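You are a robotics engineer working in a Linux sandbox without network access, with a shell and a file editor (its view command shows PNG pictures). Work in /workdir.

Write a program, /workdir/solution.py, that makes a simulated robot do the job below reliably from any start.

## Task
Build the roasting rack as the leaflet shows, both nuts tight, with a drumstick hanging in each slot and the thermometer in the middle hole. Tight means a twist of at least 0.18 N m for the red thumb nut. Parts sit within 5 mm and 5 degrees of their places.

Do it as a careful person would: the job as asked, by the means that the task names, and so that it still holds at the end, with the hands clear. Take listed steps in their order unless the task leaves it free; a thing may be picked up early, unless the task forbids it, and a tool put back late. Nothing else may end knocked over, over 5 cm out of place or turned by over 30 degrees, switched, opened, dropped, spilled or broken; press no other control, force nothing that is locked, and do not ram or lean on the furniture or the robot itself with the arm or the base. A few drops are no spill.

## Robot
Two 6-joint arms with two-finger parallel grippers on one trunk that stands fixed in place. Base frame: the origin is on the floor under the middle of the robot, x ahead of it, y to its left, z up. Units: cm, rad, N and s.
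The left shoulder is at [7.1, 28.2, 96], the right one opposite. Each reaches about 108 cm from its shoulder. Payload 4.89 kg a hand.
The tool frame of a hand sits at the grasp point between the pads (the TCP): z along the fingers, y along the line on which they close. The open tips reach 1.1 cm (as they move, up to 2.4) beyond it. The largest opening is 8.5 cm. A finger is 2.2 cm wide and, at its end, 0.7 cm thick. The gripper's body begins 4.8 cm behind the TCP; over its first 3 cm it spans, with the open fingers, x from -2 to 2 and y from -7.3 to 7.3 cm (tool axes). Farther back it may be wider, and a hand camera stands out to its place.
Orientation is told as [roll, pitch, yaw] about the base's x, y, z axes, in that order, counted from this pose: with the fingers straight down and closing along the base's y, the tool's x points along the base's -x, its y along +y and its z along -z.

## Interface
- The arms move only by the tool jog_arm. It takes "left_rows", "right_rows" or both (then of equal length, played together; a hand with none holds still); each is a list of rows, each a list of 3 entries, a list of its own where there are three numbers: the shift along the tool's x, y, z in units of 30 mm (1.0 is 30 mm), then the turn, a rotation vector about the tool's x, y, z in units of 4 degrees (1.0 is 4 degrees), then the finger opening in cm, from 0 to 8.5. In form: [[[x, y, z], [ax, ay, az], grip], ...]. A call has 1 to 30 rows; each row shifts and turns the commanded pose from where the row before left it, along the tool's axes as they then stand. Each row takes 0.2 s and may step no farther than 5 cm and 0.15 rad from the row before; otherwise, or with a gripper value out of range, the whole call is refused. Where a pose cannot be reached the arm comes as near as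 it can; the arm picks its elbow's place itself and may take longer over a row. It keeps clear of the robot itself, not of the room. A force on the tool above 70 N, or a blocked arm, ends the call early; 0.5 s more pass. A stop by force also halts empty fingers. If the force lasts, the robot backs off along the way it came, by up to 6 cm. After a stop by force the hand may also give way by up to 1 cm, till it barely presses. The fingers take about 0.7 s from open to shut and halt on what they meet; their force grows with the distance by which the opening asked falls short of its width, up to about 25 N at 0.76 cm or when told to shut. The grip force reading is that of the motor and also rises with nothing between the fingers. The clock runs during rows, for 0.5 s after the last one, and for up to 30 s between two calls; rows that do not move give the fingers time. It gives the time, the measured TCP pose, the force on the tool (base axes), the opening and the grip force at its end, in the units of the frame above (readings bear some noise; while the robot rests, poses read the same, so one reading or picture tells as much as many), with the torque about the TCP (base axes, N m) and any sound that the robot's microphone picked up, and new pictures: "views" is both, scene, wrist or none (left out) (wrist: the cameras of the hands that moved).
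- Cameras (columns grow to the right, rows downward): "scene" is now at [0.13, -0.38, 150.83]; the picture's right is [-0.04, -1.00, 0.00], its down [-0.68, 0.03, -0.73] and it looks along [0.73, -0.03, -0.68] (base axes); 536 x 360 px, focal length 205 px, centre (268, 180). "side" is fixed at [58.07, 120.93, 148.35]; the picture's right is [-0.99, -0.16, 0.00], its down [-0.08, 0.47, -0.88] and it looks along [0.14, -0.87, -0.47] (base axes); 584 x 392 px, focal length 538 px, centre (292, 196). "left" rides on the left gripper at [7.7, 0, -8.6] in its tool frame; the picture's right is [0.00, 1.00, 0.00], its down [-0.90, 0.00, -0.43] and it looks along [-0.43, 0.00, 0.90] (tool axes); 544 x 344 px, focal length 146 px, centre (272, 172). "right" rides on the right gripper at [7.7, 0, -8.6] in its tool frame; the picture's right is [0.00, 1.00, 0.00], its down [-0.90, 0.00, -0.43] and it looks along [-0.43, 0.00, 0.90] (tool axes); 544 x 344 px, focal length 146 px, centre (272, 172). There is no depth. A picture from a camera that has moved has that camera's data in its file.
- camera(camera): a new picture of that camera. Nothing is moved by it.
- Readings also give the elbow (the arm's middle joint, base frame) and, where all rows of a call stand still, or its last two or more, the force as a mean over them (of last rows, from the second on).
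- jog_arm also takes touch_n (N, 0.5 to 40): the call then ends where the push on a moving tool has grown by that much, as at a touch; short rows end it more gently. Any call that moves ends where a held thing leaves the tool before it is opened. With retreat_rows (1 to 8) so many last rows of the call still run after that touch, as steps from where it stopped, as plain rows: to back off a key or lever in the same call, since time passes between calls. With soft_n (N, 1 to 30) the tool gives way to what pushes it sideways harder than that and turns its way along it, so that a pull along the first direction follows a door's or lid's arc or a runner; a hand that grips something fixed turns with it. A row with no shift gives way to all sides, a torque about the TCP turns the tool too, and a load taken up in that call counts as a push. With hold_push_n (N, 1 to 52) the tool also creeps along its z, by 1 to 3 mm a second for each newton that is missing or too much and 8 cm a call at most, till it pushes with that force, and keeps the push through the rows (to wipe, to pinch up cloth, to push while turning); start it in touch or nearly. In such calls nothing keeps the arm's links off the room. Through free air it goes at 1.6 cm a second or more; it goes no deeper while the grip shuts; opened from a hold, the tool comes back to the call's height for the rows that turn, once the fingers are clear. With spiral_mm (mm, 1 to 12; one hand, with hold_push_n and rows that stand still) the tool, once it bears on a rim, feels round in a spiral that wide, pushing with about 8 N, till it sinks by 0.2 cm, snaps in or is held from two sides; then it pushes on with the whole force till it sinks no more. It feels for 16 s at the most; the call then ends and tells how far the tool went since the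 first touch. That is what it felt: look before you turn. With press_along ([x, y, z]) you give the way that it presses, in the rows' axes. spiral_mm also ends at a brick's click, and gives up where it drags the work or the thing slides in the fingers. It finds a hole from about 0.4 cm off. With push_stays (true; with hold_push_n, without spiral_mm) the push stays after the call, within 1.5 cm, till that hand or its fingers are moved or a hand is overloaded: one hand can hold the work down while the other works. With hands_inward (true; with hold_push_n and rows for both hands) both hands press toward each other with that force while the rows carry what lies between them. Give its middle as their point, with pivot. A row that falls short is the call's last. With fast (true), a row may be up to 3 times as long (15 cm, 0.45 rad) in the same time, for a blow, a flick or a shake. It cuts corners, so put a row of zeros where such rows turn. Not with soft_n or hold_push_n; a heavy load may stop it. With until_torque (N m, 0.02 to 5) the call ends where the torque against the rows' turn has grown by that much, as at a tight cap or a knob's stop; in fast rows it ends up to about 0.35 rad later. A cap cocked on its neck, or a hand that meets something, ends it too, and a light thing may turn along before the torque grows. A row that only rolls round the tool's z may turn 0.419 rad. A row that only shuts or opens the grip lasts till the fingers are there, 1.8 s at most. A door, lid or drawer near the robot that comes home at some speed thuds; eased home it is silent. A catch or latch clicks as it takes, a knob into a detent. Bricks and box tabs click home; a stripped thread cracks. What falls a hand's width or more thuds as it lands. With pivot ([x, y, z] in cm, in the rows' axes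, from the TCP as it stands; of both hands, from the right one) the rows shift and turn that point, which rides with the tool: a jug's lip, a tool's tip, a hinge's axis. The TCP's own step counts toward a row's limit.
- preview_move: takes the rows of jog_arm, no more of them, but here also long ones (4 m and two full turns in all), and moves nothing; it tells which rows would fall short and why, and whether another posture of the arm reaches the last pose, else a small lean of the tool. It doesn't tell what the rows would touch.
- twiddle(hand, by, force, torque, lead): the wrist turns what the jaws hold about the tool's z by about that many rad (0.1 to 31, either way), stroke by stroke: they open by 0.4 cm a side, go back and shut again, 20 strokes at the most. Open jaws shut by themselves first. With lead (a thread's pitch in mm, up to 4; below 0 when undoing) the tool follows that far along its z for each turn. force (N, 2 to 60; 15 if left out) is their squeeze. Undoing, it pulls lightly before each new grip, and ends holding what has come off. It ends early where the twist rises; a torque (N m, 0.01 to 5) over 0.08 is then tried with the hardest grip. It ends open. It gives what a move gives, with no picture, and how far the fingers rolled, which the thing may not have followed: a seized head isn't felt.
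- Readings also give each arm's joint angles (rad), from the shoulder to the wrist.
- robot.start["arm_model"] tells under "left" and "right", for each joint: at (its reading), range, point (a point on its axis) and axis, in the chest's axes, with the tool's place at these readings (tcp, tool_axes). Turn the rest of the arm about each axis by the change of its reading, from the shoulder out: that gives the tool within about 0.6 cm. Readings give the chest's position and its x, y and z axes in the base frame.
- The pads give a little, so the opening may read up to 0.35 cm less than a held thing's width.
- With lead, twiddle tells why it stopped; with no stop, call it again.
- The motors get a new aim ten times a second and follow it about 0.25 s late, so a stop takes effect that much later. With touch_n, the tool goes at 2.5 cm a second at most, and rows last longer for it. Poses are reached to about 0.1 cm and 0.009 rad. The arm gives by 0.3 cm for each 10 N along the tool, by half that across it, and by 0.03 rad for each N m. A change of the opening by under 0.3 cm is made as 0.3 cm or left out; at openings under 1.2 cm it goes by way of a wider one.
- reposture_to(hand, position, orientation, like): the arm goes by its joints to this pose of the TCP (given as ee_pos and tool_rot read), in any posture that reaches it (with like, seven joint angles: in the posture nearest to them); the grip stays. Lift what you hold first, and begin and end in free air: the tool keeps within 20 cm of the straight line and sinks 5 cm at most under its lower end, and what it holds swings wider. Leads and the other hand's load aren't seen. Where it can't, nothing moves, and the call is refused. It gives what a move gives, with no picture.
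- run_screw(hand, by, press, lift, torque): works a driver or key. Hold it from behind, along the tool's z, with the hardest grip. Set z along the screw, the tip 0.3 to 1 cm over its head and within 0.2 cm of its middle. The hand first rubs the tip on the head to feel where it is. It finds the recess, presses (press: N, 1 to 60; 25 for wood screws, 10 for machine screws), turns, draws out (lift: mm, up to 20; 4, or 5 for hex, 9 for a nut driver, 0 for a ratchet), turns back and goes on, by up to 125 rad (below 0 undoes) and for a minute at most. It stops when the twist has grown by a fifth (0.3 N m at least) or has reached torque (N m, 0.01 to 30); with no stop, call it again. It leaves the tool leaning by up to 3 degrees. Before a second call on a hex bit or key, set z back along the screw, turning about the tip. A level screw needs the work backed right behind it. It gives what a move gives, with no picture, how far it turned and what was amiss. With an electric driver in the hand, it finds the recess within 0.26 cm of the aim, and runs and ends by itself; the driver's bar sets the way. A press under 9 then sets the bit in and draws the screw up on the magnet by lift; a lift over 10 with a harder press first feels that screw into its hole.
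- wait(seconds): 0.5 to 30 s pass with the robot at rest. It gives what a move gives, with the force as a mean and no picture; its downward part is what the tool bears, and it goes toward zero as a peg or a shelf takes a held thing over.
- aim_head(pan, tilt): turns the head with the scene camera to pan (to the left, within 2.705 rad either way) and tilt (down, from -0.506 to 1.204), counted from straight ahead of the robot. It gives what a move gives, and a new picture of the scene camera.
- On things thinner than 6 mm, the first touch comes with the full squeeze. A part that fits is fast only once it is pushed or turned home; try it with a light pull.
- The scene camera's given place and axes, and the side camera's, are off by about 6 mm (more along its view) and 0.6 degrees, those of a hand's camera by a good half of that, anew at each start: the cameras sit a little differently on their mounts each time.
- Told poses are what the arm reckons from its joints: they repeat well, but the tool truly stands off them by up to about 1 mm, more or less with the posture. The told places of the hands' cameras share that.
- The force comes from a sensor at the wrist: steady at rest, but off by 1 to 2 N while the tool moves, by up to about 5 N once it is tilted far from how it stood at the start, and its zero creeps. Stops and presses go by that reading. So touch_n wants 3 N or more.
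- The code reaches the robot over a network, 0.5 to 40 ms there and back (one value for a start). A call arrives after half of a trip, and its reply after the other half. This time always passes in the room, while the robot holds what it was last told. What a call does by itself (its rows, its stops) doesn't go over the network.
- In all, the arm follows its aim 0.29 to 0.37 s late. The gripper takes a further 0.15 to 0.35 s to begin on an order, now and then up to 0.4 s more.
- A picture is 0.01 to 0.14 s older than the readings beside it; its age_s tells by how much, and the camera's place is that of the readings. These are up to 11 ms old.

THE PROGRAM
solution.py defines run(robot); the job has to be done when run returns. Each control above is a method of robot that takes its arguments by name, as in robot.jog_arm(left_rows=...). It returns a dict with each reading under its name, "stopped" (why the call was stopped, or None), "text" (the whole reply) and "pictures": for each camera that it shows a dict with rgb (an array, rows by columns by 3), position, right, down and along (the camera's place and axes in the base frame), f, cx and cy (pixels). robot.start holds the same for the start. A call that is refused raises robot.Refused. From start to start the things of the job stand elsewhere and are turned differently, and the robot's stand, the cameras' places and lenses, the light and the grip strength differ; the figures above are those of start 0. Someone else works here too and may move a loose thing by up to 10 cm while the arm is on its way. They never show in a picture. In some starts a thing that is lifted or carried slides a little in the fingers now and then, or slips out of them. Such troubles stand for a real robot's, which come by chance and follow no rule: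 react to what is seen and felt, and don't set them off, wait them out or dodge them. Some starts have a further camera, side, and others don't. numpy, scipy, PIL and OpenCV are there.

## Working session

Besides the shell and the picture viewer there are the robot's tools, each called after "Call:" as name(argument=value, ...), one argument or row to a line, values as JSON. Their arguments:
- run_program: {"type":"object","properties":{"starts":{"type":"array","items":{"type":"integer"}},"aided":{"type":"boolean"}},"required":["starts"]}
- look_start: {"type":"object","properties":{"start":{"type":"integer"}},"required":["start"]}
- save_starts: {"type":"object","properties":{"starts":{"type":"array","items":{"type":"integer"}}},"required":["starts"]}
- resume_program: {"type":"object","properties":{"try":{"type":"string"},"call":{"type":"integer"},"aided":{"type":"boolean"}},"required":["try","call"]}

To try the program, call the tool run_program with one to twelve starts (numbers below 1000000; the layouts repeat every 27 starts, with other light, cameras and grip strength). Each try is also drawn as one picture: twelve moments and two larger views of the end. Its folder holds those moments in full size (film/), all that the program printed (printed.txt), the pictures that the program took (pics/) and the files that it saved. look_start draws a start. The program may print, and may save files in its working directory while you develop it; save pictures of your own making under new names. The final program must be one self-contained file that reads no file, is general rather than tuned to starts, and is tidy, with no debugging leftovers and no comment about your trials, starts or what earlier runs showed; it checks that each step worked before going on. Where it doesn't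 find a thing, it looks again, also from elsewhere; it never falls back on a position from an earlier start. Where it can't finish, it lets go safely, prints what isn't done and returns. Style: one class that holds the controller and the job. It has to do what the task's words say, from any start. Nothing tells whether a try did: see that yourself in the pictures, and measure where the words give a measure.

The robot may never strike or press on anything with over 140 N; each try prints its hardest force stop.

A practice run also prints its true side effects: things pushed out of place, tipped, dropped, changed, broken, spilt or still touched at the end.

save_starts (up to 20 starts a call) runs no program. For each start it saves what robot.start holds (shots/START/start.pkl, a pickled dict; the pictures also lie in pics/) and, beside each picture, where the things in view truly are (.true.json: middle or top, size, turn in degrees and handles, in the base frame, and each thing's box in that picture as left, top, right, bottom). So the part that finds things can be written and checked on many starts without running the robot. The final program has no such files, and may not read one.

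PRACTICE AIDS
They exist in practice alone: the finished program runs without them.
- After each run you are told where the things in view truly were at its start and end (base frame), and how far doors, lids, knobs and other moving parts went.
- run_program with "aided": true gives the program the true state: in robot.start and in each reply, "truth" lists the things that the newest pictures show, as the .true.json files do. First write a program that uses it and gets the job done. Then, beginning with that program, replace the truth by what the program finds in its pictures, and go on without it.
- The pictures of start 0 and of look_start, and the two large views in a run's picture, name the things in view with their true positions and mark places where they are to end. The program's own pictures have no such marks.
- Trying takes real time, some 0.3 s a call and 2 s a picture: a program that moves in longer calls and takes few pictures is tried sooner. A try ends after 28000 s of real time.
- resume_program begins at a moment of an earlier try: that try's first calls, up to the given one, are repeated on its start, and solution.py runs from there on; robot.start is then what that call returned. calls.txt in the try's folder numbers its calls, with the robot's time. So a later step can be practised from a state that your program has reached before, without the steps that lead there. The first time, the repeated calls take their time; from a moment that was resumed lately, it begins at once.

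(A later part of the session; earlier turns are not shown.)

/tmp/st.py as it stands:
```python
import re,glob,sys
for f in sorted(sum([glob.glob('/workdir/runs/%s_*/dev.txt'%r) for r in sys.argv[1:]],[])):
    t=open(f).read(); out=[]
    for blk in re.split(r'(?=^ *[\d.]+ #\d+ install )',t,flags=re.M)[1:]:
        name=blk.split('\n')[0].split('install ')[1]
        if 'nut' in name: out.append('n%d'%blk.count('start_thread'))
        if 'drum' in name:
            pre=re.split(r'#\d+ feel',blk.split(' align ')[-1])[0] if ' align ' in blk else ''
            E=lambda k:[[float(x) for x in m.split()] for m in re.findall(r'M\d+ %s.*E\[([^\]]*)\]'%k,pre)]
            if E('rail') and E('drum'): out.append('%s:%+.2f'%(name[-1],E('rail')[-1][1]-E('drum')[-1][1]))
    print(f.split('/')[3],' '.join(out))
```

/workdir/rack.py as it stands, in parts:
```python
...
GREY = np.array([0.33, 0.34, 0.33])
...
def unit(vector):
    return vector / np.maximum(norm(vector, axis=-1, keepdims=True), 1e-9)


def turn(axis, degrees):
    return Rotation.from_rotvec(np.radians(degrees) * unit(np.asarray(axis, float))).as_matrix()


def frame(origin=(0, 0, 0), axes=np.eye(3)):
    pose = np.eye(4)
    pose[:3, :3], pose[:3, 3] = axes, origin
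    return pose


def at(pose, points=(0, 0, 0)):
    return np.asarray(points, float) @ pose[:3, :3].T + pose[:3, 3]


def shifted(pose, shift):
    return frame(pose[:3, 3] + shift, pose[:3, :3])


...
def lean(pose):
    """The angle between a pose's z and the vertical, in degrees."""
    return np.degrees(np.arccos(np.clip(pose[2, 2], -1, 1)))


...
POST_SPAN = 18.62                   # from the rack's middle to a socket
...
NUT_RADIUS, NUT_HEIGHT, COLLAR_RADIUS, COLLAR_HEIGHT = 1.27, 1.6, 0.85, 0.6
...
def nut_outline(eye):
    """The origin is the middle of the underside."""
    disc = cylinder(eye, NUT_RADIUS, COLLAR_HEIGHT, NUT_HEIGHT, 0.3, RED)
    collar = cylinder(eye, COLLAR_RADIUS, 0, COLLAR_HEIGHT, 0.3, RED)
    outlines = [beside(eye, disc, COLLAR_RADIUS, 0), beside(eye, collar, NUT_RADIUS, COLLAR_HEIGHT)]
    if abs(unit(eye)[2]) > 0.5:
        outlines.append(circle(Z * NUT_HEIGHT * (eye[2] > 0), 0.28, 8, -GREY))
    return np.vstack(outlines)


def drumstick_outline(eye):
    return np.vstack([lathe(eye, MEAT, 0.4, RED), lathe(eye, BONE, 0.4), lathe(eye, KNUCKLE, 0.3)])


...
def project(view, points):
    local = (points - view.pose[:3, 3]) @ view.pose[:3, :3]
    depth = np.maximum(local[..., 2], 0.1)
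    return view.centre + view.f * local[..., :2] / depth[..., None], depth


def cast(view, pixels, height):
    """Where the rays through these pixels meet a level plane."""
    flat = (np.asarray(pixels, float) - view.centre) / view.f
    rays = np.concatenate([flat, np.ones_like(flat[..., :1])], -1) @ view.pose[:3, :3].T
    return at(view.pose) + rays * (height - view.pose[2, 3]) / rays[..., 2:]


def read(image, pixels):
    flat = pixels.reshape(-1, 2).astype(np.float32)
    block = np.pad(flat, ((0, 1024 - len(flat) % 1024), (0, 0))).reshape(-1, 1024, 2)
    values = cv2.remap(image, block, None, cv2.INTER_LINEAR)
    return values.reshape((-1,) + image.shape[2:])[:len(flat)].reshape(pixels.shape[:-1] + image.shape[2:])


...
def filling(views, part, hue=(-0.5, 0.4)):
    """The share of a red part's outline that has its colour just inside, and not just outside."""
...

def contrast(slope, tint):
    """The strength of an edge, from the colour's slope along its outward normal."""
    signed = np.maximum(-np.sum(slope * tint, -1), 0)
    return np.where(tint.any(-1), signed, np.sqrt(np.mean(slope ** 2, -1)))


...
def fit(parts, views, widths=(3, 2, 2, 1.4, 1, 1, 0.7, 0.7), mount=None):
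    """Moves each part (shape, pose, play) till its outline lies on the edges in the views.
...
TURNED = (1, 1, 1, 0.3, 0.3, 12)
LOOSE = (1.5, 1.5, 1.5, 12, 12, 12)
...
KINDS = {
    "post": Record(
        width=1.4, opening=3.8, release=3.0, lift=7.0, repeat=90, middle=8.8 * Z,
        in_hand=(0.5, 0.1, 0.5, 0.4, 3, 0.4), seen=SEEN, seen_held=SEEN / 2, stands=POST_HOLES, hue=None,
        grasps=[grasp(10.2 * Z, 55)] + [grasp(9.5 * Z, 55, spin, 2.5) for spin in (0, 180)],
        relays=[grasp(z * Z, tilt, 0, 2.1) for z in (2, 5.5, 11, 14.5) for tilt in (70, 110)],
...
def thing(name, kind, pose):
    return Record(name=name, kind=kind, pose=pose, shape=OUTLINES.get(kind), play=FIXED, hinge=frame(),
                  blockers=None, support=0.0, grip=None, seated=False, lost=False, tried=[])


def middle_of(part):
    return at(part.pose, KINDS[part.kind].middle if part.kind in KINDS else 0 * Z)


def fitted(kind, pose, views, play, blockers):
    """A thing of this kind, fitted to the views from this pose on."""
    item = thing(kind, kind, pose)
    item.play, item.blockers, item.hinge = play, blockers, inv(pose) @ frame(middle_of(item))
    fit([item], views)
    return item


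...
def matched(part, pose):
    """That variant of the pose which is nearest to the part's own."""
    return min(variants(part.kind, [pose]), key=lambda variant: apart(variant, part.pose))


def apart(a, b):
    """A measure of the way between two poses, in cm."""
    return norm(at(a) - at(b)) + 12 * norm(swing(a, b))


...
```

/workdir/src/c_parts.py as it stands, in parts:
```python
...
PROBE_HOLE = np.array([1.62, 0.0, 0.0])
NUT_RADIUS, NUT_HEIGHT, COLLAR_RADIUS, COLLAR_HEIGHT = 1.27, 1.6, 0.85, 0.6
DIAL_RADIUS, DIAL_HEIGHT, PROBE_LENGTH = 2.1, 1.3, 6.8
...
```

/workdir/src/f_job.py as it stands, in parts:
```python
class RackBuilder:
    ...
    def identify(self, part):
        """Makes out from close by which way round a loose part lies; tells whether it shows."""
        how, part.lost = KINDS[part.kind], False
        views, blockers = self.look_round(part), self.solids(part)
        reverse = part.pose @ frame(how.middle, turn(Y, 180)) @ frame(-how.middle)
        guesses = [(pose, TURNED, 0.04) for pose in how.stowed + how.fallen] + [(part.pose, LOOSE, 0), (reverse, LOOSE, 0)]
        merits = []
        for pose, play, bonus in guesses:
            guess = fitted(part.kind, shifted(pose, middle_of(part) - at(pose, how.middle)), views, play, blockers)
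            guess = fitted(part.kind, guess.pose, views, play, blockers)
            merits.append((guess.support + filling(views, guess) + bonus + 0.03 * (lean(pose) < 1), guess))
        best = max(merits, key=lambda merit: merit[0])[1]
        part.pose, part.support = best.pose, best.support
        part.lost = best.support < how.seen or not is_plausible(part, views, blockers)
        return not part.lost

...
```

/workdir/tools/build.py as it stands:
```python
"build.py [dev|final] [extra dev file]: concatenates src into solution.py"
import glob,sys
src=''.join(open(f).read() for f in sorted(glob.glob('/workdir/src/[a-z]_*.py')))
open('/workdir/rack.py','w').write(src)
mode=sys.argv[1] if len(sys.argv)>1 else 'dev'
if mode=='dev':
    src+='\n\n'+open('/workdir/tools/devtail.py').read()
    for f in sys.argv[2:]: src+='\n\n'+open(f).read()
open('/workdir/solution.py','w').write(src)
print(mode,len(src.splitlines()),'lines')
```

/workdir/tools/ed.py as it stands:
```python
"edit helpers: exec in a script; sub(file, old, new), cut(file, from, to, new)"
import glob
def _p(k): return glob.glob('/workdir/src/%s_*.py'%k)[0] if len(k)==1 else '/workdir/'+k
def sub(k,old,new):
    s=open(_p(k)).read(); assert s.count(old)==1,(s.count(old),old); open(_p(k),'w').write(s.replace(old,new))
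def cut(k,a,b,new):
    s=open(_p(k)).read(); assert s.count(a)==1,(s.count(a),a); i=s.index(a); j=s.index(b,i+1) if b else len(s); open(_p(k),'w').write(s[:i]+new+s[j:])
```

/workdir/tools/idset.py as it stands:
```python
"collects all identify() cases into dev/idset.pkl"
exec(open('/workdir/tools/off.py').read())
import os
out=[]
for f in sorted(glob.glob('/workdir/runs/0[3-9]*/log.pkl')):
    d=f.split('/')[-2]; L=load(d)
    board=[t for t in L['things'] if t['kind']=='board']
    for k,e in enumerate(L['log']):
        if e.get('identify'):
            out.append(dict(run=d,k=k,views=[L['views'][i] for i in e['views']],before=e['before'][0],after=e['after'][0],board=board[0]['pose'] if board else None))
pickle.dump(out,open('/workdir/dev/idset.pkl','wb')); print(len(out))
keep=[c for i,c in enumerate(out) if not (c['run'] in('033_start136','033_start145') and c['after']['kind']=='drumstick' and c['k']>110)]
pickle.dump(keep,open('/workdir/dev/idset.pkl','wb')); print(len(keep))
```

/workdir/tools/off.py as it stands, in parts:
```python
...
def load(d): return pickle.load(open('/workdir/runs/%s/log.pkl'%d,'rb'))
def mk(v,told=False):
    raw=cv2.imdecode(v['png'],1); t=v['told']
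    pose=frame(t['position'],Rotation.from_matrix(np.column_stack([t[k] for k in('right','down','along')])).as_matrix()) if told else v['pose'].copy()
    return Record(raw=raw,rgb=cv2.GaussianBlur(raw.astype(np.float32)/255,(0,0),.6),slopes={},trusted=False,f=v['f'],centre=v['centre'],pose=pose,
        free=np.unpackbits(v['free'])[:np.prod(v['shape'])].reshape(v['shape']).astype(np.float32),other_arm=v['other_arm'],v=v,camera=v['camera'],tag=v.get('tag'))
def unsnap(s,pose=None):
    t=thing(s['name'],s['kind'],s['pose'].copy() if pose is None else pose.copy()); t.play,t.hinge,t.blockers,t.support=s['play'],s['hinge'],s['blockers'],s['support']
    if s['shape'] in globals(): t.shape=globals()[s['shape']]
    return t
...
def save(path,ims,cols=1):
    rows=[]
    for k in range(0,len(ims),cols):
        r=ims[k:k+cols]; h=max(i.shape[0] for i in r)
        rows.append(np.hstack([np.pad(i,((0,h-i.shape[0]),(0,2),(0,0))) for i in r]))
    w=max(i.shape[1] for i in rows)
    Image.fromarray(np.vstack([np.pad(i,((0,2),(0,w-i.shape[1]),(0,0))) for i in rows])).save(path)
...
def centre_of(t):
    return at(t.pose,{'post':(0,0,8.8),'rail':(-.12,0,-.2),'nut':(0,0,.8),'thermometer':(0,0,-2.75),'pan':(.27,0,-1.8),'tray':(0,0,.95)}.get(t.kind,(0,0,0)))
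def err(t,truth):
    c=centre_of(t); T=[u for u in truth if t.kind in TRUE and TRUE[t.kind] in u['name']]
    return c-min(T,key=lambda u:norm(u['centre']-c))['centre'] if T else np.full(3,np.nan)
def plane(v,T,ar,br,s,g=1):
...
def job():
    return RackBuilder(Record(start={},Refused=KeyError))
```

View /workdir/v/a.png

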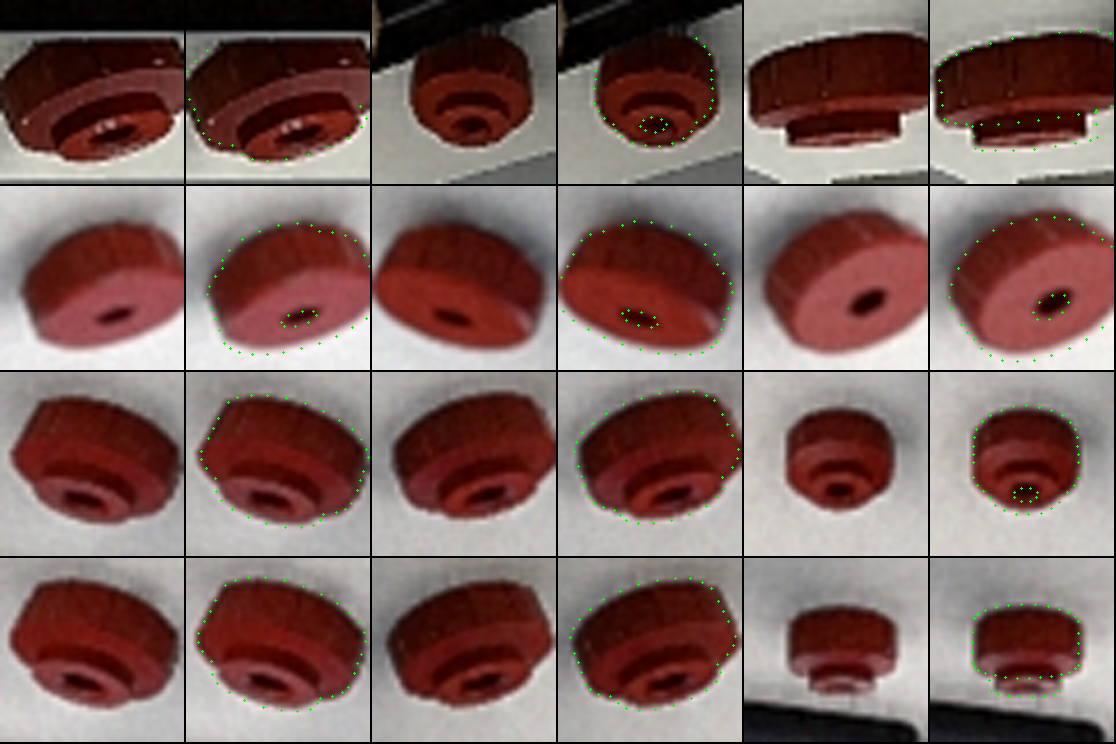

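```bash
cd /workdir && cat > /tmp/idm.py <<'E'
exec(open('/workdir/tools/off.py').read())
S=pickle.load(open('/workdir/dev/idset.pkl','rb'))
for c in S:
    if (c['run'],c['k']) in (('034_start146',37),('034_start146',42),('034_start146',52),('034_start146',8),('032_start5',48),('030_start130',9)):
        V=[mk(v) for v in c['views']]; part=unsnap(c['after'],c['before']); how=KINDS['nut']; blockers=part.blockers
        T=[u for v in c['views'] for u in v['truth'] if 'nut' in u['name']]; u=min(T,key=lambda u:norm(u['centre']-centre_of(part)))
        true=frame(u['centre'],turn(Y,u['tilt']))@frame(-.8*Z)
        reverse = part.pose @ frame(how.middle, turn(Y, 180)) @ frame(-how.middle)
        G=[(shifted(pose, middle_of(part) - at(pose, how.middle)), TURNED) for pose in how.stowed + how.fallen] + [(part.pose, LOOSE), (reverse, LOOSE),(true,TURNED)]
        R=[]
        for k,(pose,play) in enumerate(G):
            g=fitted('nut',pose,V,play,blockers); g=fitted('nut',g.pose,V,play,blockers)
            R.append((g.support+filling(V,g),k,g.support,filling(V,g),lean(g.pose),middle_of(g)-u['centre']))
        print(c['run'],c['k'],u['tilt'])
        for r in sorted(R,key=lambda r:-r[0])[:4]+[R[0],R[13],R[-1]]: print('   %.2f k%d sup %.2f fill %.2f lean %.0f %s'%r)
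E
python /tmp/idm.py
```

```text
030_start130 9 90
   1.21 k7 sup 0.38 fill 0.82 lean 90 [-0.03  0.03 -0.12]
   1.21 k6 sup 0.38 fill 0.82 lean 90 [-0.03  0.03 -0.12]
   1.21 k8 sup 0.38 fill 0.82 lean 90 [-0.03  0.03 -0.12]
   1.21 k26 sup 0.38 fill 0.82 lean 90 [-0.03  0.03 -0.12]
   0.66 k0 sup 0.23 fill 0.43 lean 0 [-0.23  0.   -0.25]
   0.80 k13 sup 0.26 fill 0.53 lean 180 [-0.33  0.02  0.08]
   0.91 k28 sup 0.25 fill 0.66 lean 90 [-0.51  0.06 -0.12]
032_start5 48 180
   1.22 k13 sup 0.33 fill 0.89 lean 180 [0.07 0.05 0.02]
   1.21 k28 sup 0.33 fill 0.88 lean 180 [0.07 0.05 0.02]
   1.06 k7 sup 0.28 fill 0.78 lean 90 [ 0.34  0.09 -0.25]
   1.04 k0 sup 0.31 fill 0.73 lean 0 [ 0.08  0.05 -0.53]
   1.04 k0 sup 0.31 fill 0.73 lean 0 [ 0.08  0.05 -0.53]
   1.22 k13 sup 0.33 fill 0.89 lean 180 [0.07 0.05 0.02]
   1.21 k28 sup 0.33 fill 0.88 lean 180 [0.07 0.05 0.02]
034_start146 8 0
   1.37 k28 sup 0.39 fill 0.98 lean 0 [-0.04 -0.03 -0.08]
   1.36 k0 sup 0.38 fill 0.98 lean 0 [-0.04 -0.03 -0.08]
   1.34 k26 sup 0.38 fill 0.96 lean 2 [-0.03 -0.02 -0.08]
   1.06 k23 sup 0.24 fill 0.82 lean 55 [-0.07  0.17 -0.06]
   1.36 k0 sup 0.38 fill 0.98 lean 0 [-0.04 -0.03 -0.08]
   1.06 k13 sup 0.32 fill 0.74 lean 180 [-0.05 -0.02  0.45]
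   1.37 k28 sup 0.39 fill 0.98 lean 0 [-0.04 -0.03 -0.08]
034_start146 37 180
   1.27 k10 sup 0.30 fill 0.96 lean 90 [-0.15  0.23 -0.29]
   1.26 k27 sup 0.32 fill 0.94 lean 9 [-0.01  0.03 -0.42]
   1.26 k4 sup 0.31 fill 0.95 lean 90 [ 0.04 -0.19 -0.28]
   1.25 k11 sup 0.31 fill 0.94 lean 90 [-0.15  0.23 -0.3 ]
   1.23 k0 sup 0.33 fill 0.90 lean 0 [-0.06  0.03 -0.45]
   1.15 k13 sup 0.33 fill 0.83 lean 180 [-0.06  0.02  0.1 ]
   1.15 k28 sup 0.32 fill 0.83 lean 180 [-0.06  0.02  0.1 ]
034_start146 42 180
   1.20 k27 sup 0.35 fill 0.85 lean 108 [-0.05  0.2  -0.24]
   1.18 k0 sup 0.33 fill 0.85 lean 0 [-0.06  0.02 -0.47]
   1.11 k5 sup 0.31 fill 0.81 lean 90 [ 0.07 -0.2  -0.36]
   1.11 k13 sup 0.34 fill 0.78 lean 180 [-0.05  0.02  0.1 ]
   1.18 k0 sup 0.33 fill 0.85 lean 0 [-0.06  0.02 -0.47]
   1.11 k13 sup 0.34 fill 0.78 lean 180 [-0.05  0.02  0.1 ]
   1.11 k28 sup 0.33 fill 0.78 lean 180 [-0.05  0.02  0.1 ]
034_start146 52 180
   1.25 k28 sup 0.33 fill 0.92 lean 180 [0.01 0.02 0.06]
   1.25 k13 sup 0.33 fill 0.92 lean 180 [0.01 0.02 0.06]
   1.23 k0 sup 0.32 fill 0.91 lean 0 [-0.    0.02 -0.47]
   1.21 k21 sup 0.27 fill 0.94 lean 55 [ 0.19 -0.04 -0.38]
   1.23 k0 sup 0.32 fill 0.91 lean 0 [-0.    0.02 -0.47]
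   1.25 k13 sup 0.33 fill 0.92 lean 180 [0.01 0.02 0.06]
   1.25 k28 sup 0.33 fill 0.92 lean 180 [0.01 0.02 0.06]
```

```bash
cd /workdir && cat > /tmp/idm.py <<'E'
exec(open('/workdir/tools/off.py').read())
import os
def nut_faces(eye, rays):
    steps = norm(eye - 0.8 * Z) + np.arange(-1.8, 1.8, 0.04)
    points = eye + rays[..., None, :] * steps[:, None]
    ring = np.digitize(norm(points[..., :2], axis=-1), (0.28, COLLAR_RADIUS, NUT_RADIUS))
    cell = 4 * ring + np.digitize(points[..., 2], (0, COLLAR_HEIGHT, NUT_HEIGHT))
    first = np.isin(cell, (5, 6, 10)).argmax(-1)[..., None]
    into, out_of = (np.take_along_axis(cell, first - k, -1)[..., 0] for k in (0, 1))
    return np.where(first[..., 0] > 0, 16 * into + out_of, 0)
def shading(views, part):
    shares=[]
    for view in views:
        centre, depth = project(view, middle_of(part))
        span = np.linspace(-1, 1, 41) * 2.4 * view.f / depth
        pixels = centre + np.stack(np.meshgrid(span, span), -1)
        eye = at(inv(part.pose), at(view.pose))
        rays = unit(np.dstack([(pixels - view.centre) / view.f, np.ones((41, 41))]) @ view.pose[:3, :3].T @ part.pose[:3, :3])
        faces = nut_faces(eye, rays)
        inner = cv2.erode((faces > 0) * read(view.free, pixels), np.ones((5, 5))) > 0.9
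        if inner.sum()<30: continue
        light = np.log(read(view.rgb, pixels).sum(-1) + 0.1)[inner]; f=faces[inner]
        means = np.bincount(f, light) / np.maximum(np.bincount(f), 1)
        shares.append(means[f].var() / light.var())
    return np.mean(shares) if shares else 0
S=pickle.load(open('/workdir/dev/idset.pkl','rb'))
if not os.path.exists('/tmp/idg.pkl'):
  out=[]
  for c in S:
    if c['after']['kind']!='nut': continue
    V=[mk(v) for v in c['views']]; part=unsnap(c['after'],c['before']); how=KINDS['nut']; blockers=part.blockers
    reverse = part.pose @ frame(how.middle, turn(Y, 180)) @ frame(-how.middle)
    G=[(shifted(pose, middle_of(part) - at(pose, how.middle)), TURNED) for pose in how.stowed + how.fallen] + [(part.pose, LOOSE), (reverse, LOOSE)]
    R=[]
    for k,(pose,play) in enumerate(G):
        g=fitted('nut',pose,V,play,blockers); g=fitted('nut',g.pose,V,play,blockers); R.append((g.pose,g.support,filling(V,g)))
    out.append((c['run'],c['k'],R))
  pickle.dump(out,open('/tmp/idg.pkl','wb'))
G={(a,b):R for a,b,R in pickle.load(open('/tmp/idg.pkl','rb'))}
M=[]
for c in S:
    if c['after']['kind']!='nut': continue
    V=[mk(v) for v in c['views']]; part=unsnap(c['after'])
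    T=[u for v in c['views'] for u in v['truth'] if 'nut' in u['name']]; u=min(T,key=lambda u:norm(u['centre']-centre_of(part))) if T else dict(tilt=180,centre=centre_of(part))
    R=[]
    for pose,sup,fill in G[c['run'],c['k']]:
        g=thing('nut','nut',pose); ok=abs(lean(pose)-u['tilt'])<14 and norm(middle_of(g)-u['centre'])<.3 and (u['tilt']!=90 or apart(matched(part,pose),part.pose)<4)
        R.append((ok,sup,fill,shading(V,g),lean(pose)))
    R=np.array(R,float); M.append((c['run'],c['k'],u['tilt'],R))
pickle.dump(M,open('/tmp/idM.pkl','wb'))
for name,w in (('old',(1,1,0)),('sh',(0,0,1)),('all',(1,1,1)),('s+sh',(1,0,1)),('1,.5,1',(1,.5,1))):
    m=[((R[R[:,0]>0,1:4]@w).max(initial=-9)-(R[R[:,0]==0,1:4]@w).max(),run,k,t) for run,k,t,R in M]
    print(name,len(m),['%.2f %s:%d t%d'%x for x in sorted(m)[:7]],np.median([x[0] for x in m]))
E
rm -f /tmp/idg.pkl; time python /tmp/idm.py
```

```text
old 148 ['-0.09 034_start146:42 t180', '-0.06 034_start146:37 t180', '0.00 032_start5:57 t180', '0.01 034_start146:66 t180', '0.02 034_start146:52 t180', '0.04 032_start5:53 t180', '0.05 032_start5:60 t180'] 0.19985087578110006
sh 148 ['-0.10 032_start5:48 t180', '-0.08 032_start5:53 t180', '-0.04 030_start130:9 t90', '-0.04 033_start155:9 t0', '-0.03 032_start5:70 t180', '-0.02 034_start144:9 t0', '-0.02 032_start128:9 t0'] 0.15239550201197405
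all 148 ['-0.07 034_start146:42 t180', '0.04 034_start146:37 t180', '0.07 032_start5:53 t180', '0.08 032_start5:48 t180', '0.13 034_start146:66 t180', '0.16 034_start146:52 t180', '0.21 034_start157:9 t90'] 0.3570736601315012
s+sh 148 ['-0.08 032_start5:48 t180', '-0.06 032_start5:53 t180', '-0.00 032_start128:9 t0', '0.00 033_start155:9 t0', '0.01 034_start146:42 t180', '0.01 034_start144:9 t0', '0.06 030_start130:9 t90'] 0.24402486637904608
1,.5,1 148 ['-0.03 034_start146:42 t180', '0.00 032_start5:48 t180', '0.01 032_start5:53 t180', '0.05 034_start146:37 t180', '0.11 032_start128:9 t0', '0.13 033_start155:9 t0', '0.13 034_start146:66 t180'] 0.2970913882786489
real	8m4.695s
user	7m58.780s
sys	0m0.286s
```

```bash
cd /workdir && sed -i 's/^S=pickle.load(open(.\/workdir\/dev\/idset.pkl.,.rb.))$/#CUT\n&/' /tmp/idm.py && cat > /tmp/idp.py <<'E'
exec(open('/tmp/idm.py').read().split('#CUT')[0])
from scipy.optimize import minimize
S=pickle.load(open('/workdir/dev/idset.pkl','rb'))
M={(a,b):(t,R) for a,b,t,R in pickle.load(open('/tmp/idM.pkl','rb'))}
G={(a,b):R for a,b,R in pickle.load(open('/tmp/idg.pkl','rb'))}
ims=[]
for c in S:
    key=c['run'],c['k']
    if key in M and M[key][0]==180 and key[1] in (48,53,37,42,52):
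        R=M[key][1]; V=[mk(v) for v in c['views']]
        print(key,'true',R[13,1:],'upright',R[0,1:],'best wrong by shading',R[R[:,0]==0][R[R[:,0]==0,3].argmax(),1:])
        g=thing('nut','nut',G[key][13][0]); p0=g.pose.copy()
        def f(x):
            global COLLAR_RADIUS,COLLAR_HEIGHT
            COLLAR_RADIUS,COLLAR_HEIGHT=.85+x[3],.6+x[4]; g.pose=shifted(p0,x[:3]); return -shading(V,g)
        r=minimize(f,np.zeros(5),method='Nelder-Mead',options=dict(initial_simplex=np.vstack([np.zeros(5),-.1*np.eye(5)]),maxfev=120))
        print('   opt',r.x,-r.fun); f(np.zeros(5))
E
python /tmp/idp.py
```

```text
('032_start5', 48) true [  0.33   0.89   0.48 179.87] upright [0.31 0.73 0.58 0.24] best wrong by shading [0.31 0.73 0.58 0.24]
   opt [ 0.08  0.02 -0.05 -0.1  -0.11] 0.6434340374959904
('032_start5', 53) true [  0.34   0.89   0.43 179.78] upright [0.32 0.76 0.51 0.08] best wrong by shading [0.32 0.76 0.51 0.08]
   opt [ 0.06  0.04 -0.04 -0.11 -0.04] 0.5142189891523988
('034_start146', 37) true [  0.33   0.83   0.33 179.94] upright [0.33 0.9  0.3  0.19] best wrong by shading [0.33 0.9  0.3  0.19]
   opt [ 0.03 -0.02 -0.21 -0.17 -0.15] 0.6890167454580852
('034_start146', 42) true [  0.34   0.78   0.42 179.98] upright [0.33 0.85 0.42 0.16] best wrong by shading [0.33 0.85 0.42 0.16]
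   opt [ 0.05 -0.01 -0.21 -0.17 -0.2 ] 0.7168561787773178
('034_start146', 52) true [  0.33   0.92   0.43 179.9 ] upright [0.32 0.91 0.29 0.19] best wrong by shading [0.32 0.91 0.29 0.19]
   opt [-0.04  0.03 -0.08  0.02 -0.05] 0.6143990290810418
```

```bash
cd /workdir && cat > /tmp/idv.py <<'E'
exec(open('/workdir/tools/off.py').read())
S=pickle.load(open('/workdir/dev/idset.pkl','rb'))
G={(a,b):R for a,b,R in pickle.load(open('/tmp/idg.pkl','rb'))}
ims=[]; C=[]
for c in S:
    key=c['run'],c['k']
    if key in G and (lean(c['after']['pose'])>80 or key[0]=='034_start146' and key[1]>30):
        p=unsnap(c['after'])
        if not 80<lean(p.pose)<100 or key[0]=='034_start146': p.pose=G[key][13][0]
        for v in c['views']:
            e=at(inv(p.pose),at(v['pose']))-.8*Z; C.append((abs(unit(e)[2]),norm(e),key,v,p.pose))
            for u in v['truth']:
                if 'nut' in u['name']: sz=u['size']
print(sz)
for el,d,key,v,pose in sorted(C,key=lambda c:c[0])[:8]:
    V=mk(v); e=unit((at(inv(pose),at(V.pose)))*(1,1,0)); T=pose@frame(axes=np.column_stack([np.cross(Z,e),Z,e]))
    ims.append(plane(V,T,(-1.6,1.6),(-.5,2.1),85,.5)); print(key,'%.2f %.1f'%(el,d),lean(pose))
save('/workdir/v/a.png',ims,4)
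E
python /tmp/idv.py
```

```text
[2.6, 2.6, 1.6]
('030_start130', 9) 0.08 16.7 90.02668356750715
('032_start5', 48) 0.19 15.6 179.8671291559633
('032_start5', 67) 0.23 15.8 179.72600187167308
('032_start5', 53) 0.23 15.8 179.7802855881688
('032_start5', 60) 0.23 15.8 179.6525201841488
('032_start5', 64) 0.23 15.8 179.73345719560155
('032_start5', 57) 0.24 15.8 179.66631262464603
('032_start5', 70) 0.25 15.8 179.72458878239308
```

View /workdir/v/a.png

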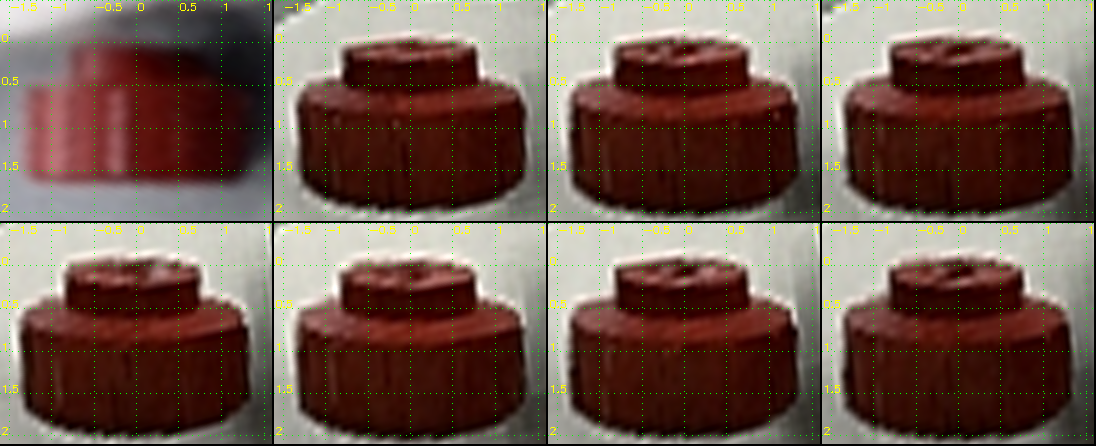

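```bash
cd /workdir && cat tools/refit.py && sed -i 's/COLLAR_HEIGHT = 1.27, 1.6, 0.85, 0.6/COLLAR_HEIGHT = 1.27, 1.6, 0.78, 0.48/' src/c_parts.py && python - <<'E'
import pickle,numpy as np
S=pickle.load(open('/workdir/dev/idset.pkl','rb'))
keep=[c for i,c in enumerate(S) if c['after']['kind']!='nut' or c['k']>9 and c['run']!='033_start145' or abs(c['after']['pose'][2,2])<.5 or i%3==0 and (c['run']!='033_start145' or i%24==0)]
pickle.dump(keep,open('/workdir/dev/idset.pkl','wb')); print(len(keep),sum(c['after']['kind']=='nut' for c in keep))
E
rm -f /tmp/idg.pkl; time python /tmp/idm.py
```

```text
"refit.py run [from] [to]: replays logged measurements offline"
exec(open('/workdir/tools/off.py').read())
L=load(sys.argv[1]); a,b=(list(map(int,sys.argv[2:4]))+[8,999][len(sys.argv[2:4]):])
for m,e in list(enumerate(L['log']))[a:b]:
    if not e['after'] or len(e['views'])>3: continue
    V=[mk(L['views'][i]) for i in e['views']]; T=[u for v in V for u in v.v['truth']]
    P=[unsnap(s,p) for s,p in zip(e['after'],e['before'])]
    e0=[err(p,T) for p in P]
    fit(P,V)
    for p,s,x in zip(P,e['after'],e0):
        if p.kind!='socket': print('M%d %-8s before %s old %s new %s sup %.2f lean %.1f/%.1f'%(m,p.name,x,err(unsnap(s),T),err(p,T),p.support,lean(s['pose']),lean(p.pose)))
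75 41
old 41 ['0.09 032_start5:53 t180', '0.10 034_start146:37 t180', '0.10 034_start138:9 t0', '0.10 033_start153:9 t90', '0.11 034_start145:8 t0', '0.11 032_start5:60 t180', '0.12 034_start146:42 t180'] 0.18116391283129007
sh 41 ['-0.08 033_start155:9 t0', '-0.05 030_start130:9 t90', '0.03 034_start157:9 t90', '0.06 034_start146:9 t0', '0.07 030_start128:9 t0', '0.08 033_start145:114 t0', '0.09 032_start5:60 t180'] 0.15619264179140846
all 41 ['0.13 030_start130:9 t90', '0.20 030_start128:9 t0', '0.22 033_start153:9 t90', '0.26 033_start153:8 t0', '0.26 033_start155:9 t0', '0.28 034_start138:9 t0', '0.28 033_start145:211 t0'] 0.36344107752804433
s+sh 41 ['-0.03 033_start155:9 t0', '0.06 030_start130:9 t90', '0.14 033_start145:114 t0', '0.15 030_start128:9 t0', '0.16 034_start146:9 t0', '0.17 034_start157:9 t90', '0.18 033_start153:9 t90'] 0.25775502667663064
1,.5,1 41 ['0.10 030_start130:9 t90', '0.12 033_start155:9 t0', '0.17 030_start128:9 t0', '0.20 033_start153:9 t90', '0.23 034_start146:9 t0', '0.23 033_start145:114 t0', '0.23 034_start157:9 t90'] 0.30951610419893116
real	2m25.090s
user	2m23.803s
sys	0m0.091s
```

```bash
cd /workdir && python - <<'E'
exec(open('tools/ed.py').read())
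sub('c','''def drumstick_outline(eye):''','''def nut_faces(eye, rays):
    """A number for the face of the nut that each ray meets first; 0 where it misses."""
    points = eye + rays[..., None, :] * (norm(eye) + np.arange(-2.4, 2.4, 0.04))[:, None]
    ring = np.digitize(norm(points[..., :2], axis=-1), (NUT_BORE, COLLAR_RADIUS, NUT_RADIUS))
    cell = 4 * ring + np.digitize(points[..., 2], (0, COLLAR_HEIGHT, NUT_HEIGHT))
    first = np.isin(cell, (5, 6, 10)).argmax(-1)[..., None]
    into, out_of = (np.take_along_axis(cell, first - k, -1)[..., 0] for k in (0, 1))
    return np.where(first[..., 0] > 0, 16 * into + out_of, 0)


def drumstick_outline(eye):''')
sub('c','NUT_RADIUS, NUT_HEIGHT, COLLAR_RADIUS, COLLAR_HEIGHT = 1.27, 1.6, 0.78, 0.48','NUT_RADIUS, NUT_HEIGHT, NUT_BORE = 1.27, 1.6, 0.28\nCOLLAR_RADIUS, COLLAR_HEIGHT = 0.78, 0.48')
sub('c','(eye[2] > 0), 0.28, 8, -GREY)','(eye[2] > 0), NUT_BORE, 8, -GREY)')
sub('d','''def cast(view, pixels, height):
    """Where the rays through these pixels meet a level plane."""
    flat = (np.asarray(pixels, float) - view.centre) / view.f
    rays = np.concatenate([flat, np.ones_like(flat[..., :1])], -1) @ view.pose[:3, :3].T
    return at(view.pose) + rays * (height - view.pose[2, 3]) / rays[..., 2:]


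''','')
sub('d','''def contrast(slope, tint):''','''def shading(views, pose):
    """The share of the light and dark within a nut's outline that its faces account for."""
    shares = []
    for view in views:
        centre, depth = project(view, at(pose, NUT_HEIGHT / 2 * Z))
        span = np.linspace(-2.4, 2.4, 41) * view.f / depth
        pixels, camera = centre + np.dstack(np.meshgrid(span, span)), inv(pose) @ view.pose
        rays = unit(np.dstack([(pixels - view.centre) / view.f, np.ones(pixels.shape[:2])])) @ camera[:3, :3].T
        faces = nut_faces(at(camera), rays)
        inner = cv2.erode((faces > 0) * read(view.free, pixels), np.ones((5, 5))) > 0.9
        if inner.sum() > 30:
            faces, light = faces[inner], np.log(read(view.rgb, pixels).sum(-1) + 0.1)[inner]
            means = np.bincount(faces, light) / np.maximum(np.bincount(faces), 1)
            shares.append(means[faces].var() / (light.var() + 1e-9))
    return np.mean(shares or [0])


def contrast(slope, tint):''')
cut('f','''        guesses = [(pose, TURNED, 0.04)''','''        part.pose, part.support = best.pose''','''        guesses = [(pose, TURNED, 0.04) for pose in how.stowed + how.fallen]
        merits = []
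        for pose, play, bonus in guesses + [(part.pose, LOOSE, 0), (reverse, LOOSE, 0)]:
            guess = fitted(part.kind, shifted(pose, middle_of(part) - at(pose, how.middle)), views, play, blockers)
            guess = fitted(part.kind, guess.pose, views, play, blockers)
            bonus += 0.03 * (lean(pose) < 1) + (shading(views, guess.pose) if part.kind == "nut" else 0)
            merits.append((guess.support + filling(views, guess) + bonus, guess))
        best = max(merits, key=lambda merit: merit[0])[1]
''')
E
grep -n "cast(" src/*.py tools/*.py | head; cat > /tmp/nutfit.py <<'E'
exec(open('/workdir/tools/off.py').read())
out=[]
for f in sorted(glob.glob('/workdir/runs/03[034]*/log.pkl')):
    d=f.split('/')[-2]
    if d in('034_start146',): continue
    L=load(d)
    for m,e in enumerate(L['log']):
        if len(e['after'])==2 and e['after'][0]['kind']=='nut' and len(e['views'])==2 and at(e['after'][0]['pose'])[2]<94.6:
            V=[mk(L['views'][i]) for i in e['views']]; T=[u for v in V for u in v.v['truth']]
            P=[unsnap(s,p) for s,p in zip(e['after'],e['before'])]; O=[unsnap(s) for s in e['after']]
            fit(P,V); fit(P,V)
            cam=V[0].v['tool']; side=np.sign(at(P[0].pose)[1]-at(P[1].pose)[1])
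            post=[u for u in T if 'post' in u['name'] and abs(u['centre'][1]-at(P[0].pose)[1])<3]
            if not post: continue
            row=[]
            for Q in (O,P):
                hole=at(Q[1].pose,(0,side*POST_SPAN,0)); en=err(Q[0],T); eh=hole-post[0]['centre']; eh[2]=0
                row+=[(en-eh)@cam[:3,:3],[Q[0].support,0,0]]
            out.append(row)
A=np.array(out); A=A[~np.isnan(A).any((1,2))]; print(len(A))
for k,n in ((0,'old'),(2,'new')): print(n,'tool axes mean',A[:,k].mean(0),'sd',A[:,k].std(0),'sup',A[:,k+1,0].mean(),A[:,k+1,0].min(),'>.2:',np.mean(norm(A[:,k,:2],axis=1)>.2))
E
python /tmp/nutfit.py
```

```text
46
old tool axes mean [-0.04  0.01  0.07] sd [0.17 0.1  0.1 ] sup 0.4155425036070337 0.27120961713714603 >.2: 0.32608695652173914
new tool axes mean [-0.05  0.01  0.06] sd [0.19 0.11 0.15] sup 0.4138392376514551 0.2355500227687892 >.2: 0.32608695652173914
```

```bash
cd /workdir && sed -i 's/fit(P,V); fit(P,V)/fit(P,V)/' /tmp/nutfit.py && python /tmp/nutfit.py; for r in 033 034; do python /tmp/st.py $r | cut -c1-200; done; cat > /tmp/idt.py <<'E'
exec(open('/workdir/tools/off.py').read())
S=pickle.load(open('/workdir/dev/idset.pkl','rb'))
for c in S:
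    if c['after']['kind']=='nut' and (c['k']>9 or lean(c['after']['pose'])>30) and c['run']!='033_start145':
        V=[mk(v) for v in c['views']]; part=unsnap(c['after'],c['before']); J=job(); J.look_round=lambda p:V; J.solids=lambda *a:c['after']['blockers']
        t=time.time(); r=J.identify(part); T=[u for v in c['views'] for u in v['truth']]
        print(c['run'],c['k'],r,'lean %.0f sup %.2f'%(lean(part.pose),part.support),err(part,T),'%.1fs'%(time.time()-t))
E
python /tmp/idt.py
```

```text
46
old tool axes mean [-0.04  0.01  0.07] sd [0.17 0.1  0.1 ] sup 0.4155425036070337 0.27120961713714603 >.2: 0.32608695652173914
new tool axes mean [-0.05  0.01  0.05] sd [0.17 0.1  0.12] sup 0.4157421966348325 0.23802267326568693 >.2: 0.3695652173913043
033_start136 n1 n1 3:+0.01 2:-0.04 1:+0.05 4:+0.07 5:+0.00
033_start145 n0
033_start147 n1 n3 3:+0.03 2:+0.13 1:+0.22 4:+0.00 5:+0.00 6:+0.07
033_start149 n1 n1 3:-0.01 2:-0.03 1:-0.05 4:+0.00 5:-0.01 6:-0.10
033_start151 n1 n4 3:+0.01 2:-0.01 1:+0.23 4:+0.07 5:+0.08 6:+0.07
033_start153 n1 n1 3:-0.14 2:+0.02 1:+0.06 4:-0.02 5:+0.04 6:+0.02
033_start155 n1 n1 3:-0.12 2:-0.02 1:-0.09 4:+0.13 5:+0.12 6:+0.18
033_start5 n1 n1 3:-0.03 2:+0.04 1:-0.02 4:+0.11 5:+0.00 6:+0.02
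034_start136 n1 n1 3:-0.14 2:-0.04 1:+0.00 4:+0.01 5:+0.01 6:-0.13
034_start138 n1 n1 3:+0.00 2:+0.18 1:+0.27 4:+0.05 5:-0.03 6:-0.05
034_start143 n1 n1 3:+0.02 2:+0.11 1:+0.01 4:-0.03 5:+0.06 6:+0.02
034_start144 n1 n1 3:-0.05 2:+0.02 1:-0.08 4:+0.11 5:+0.19 6:+0.08
034_start145 n1 n1 3:-0.11 2:-0.04 1:-0.16 4:+0.09 5:+0.15 6:+0.22
034_start146 n1 n36
034_start156 n1 n6 3:-0.09 2:+0.08 1:+0.04 4:+0.02 5:+0.08 6:+0.00
034_start157 n1 n1 3:-0.04 2:+0.06 1:-0.03 4:+0.09 5:+0.12 6:+0.22
030_start130 9 True lean 90 sup 0.38 [-0.08  0.02 -0.11] 3.1s
032_start134 29 True lean 0 sup 0.56 [-0.01  0.1   0.  ] 3.0s
032_start134 35 True lean 0 sup 0.54 [0.02 0.13 0.01] 3.0s
032_start5 48 True lean 180 sup 0.39 [ 0.08  0.04 -0.01] 2.6s
032_start5 53 True lean 180 sup 0.39 [nan nan nan] 2.4s
032_start5 57 True lean 180 sup 0.39 [nan nan nan] 2.7s
032_start5 60 True lean 180 sup 0.39 [nan nan nan] 2.8s
032_start5 64 True lean 180 sup 0.39 [nan nan nan] 2.9s
032_start5 67 True lean 180 sup 0.39 [nan nan nan] 3.3s
032_start5 70 True lean 180 sup 0.40 [nan nan nan] 2.9s
033_start153 9 True lean 96 sup 0.38 [ 0.05 -0.07 -0.02] 3.2s
034_start144 38 True lean 0 sup 0.41 [-0.04  0.04 -0.05] 3.3s
034_start146 37 True lean 180 sup 0.34 [-0.06  0.03  0.01] 3.3s
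034_start146 42 True lean 180 sup 0.32 [-0.06  0.03  0.04] 3.2s
034_start146 52 True lean 180 sup 0.35 [0.01 0.03 0.02] 3.4s
034_start146 66 True lean 180 sup 0.34 [-0.01  0.05  0.02] 3.2s
034_start156 27 True lean 0 sup 0.44 [ 0.03 -0.05 -0.15] 3.2s
034_start157 9 True lean 90 sup 0.39 [-0.02 -0.06 -0.01] 3.0s
```

```bash
cd /workdir && rm -rf /tmp/src_038 && cp -r src /tmp/src_038 && python tools/build.py dev
```

```text
dev 1762 lines
```

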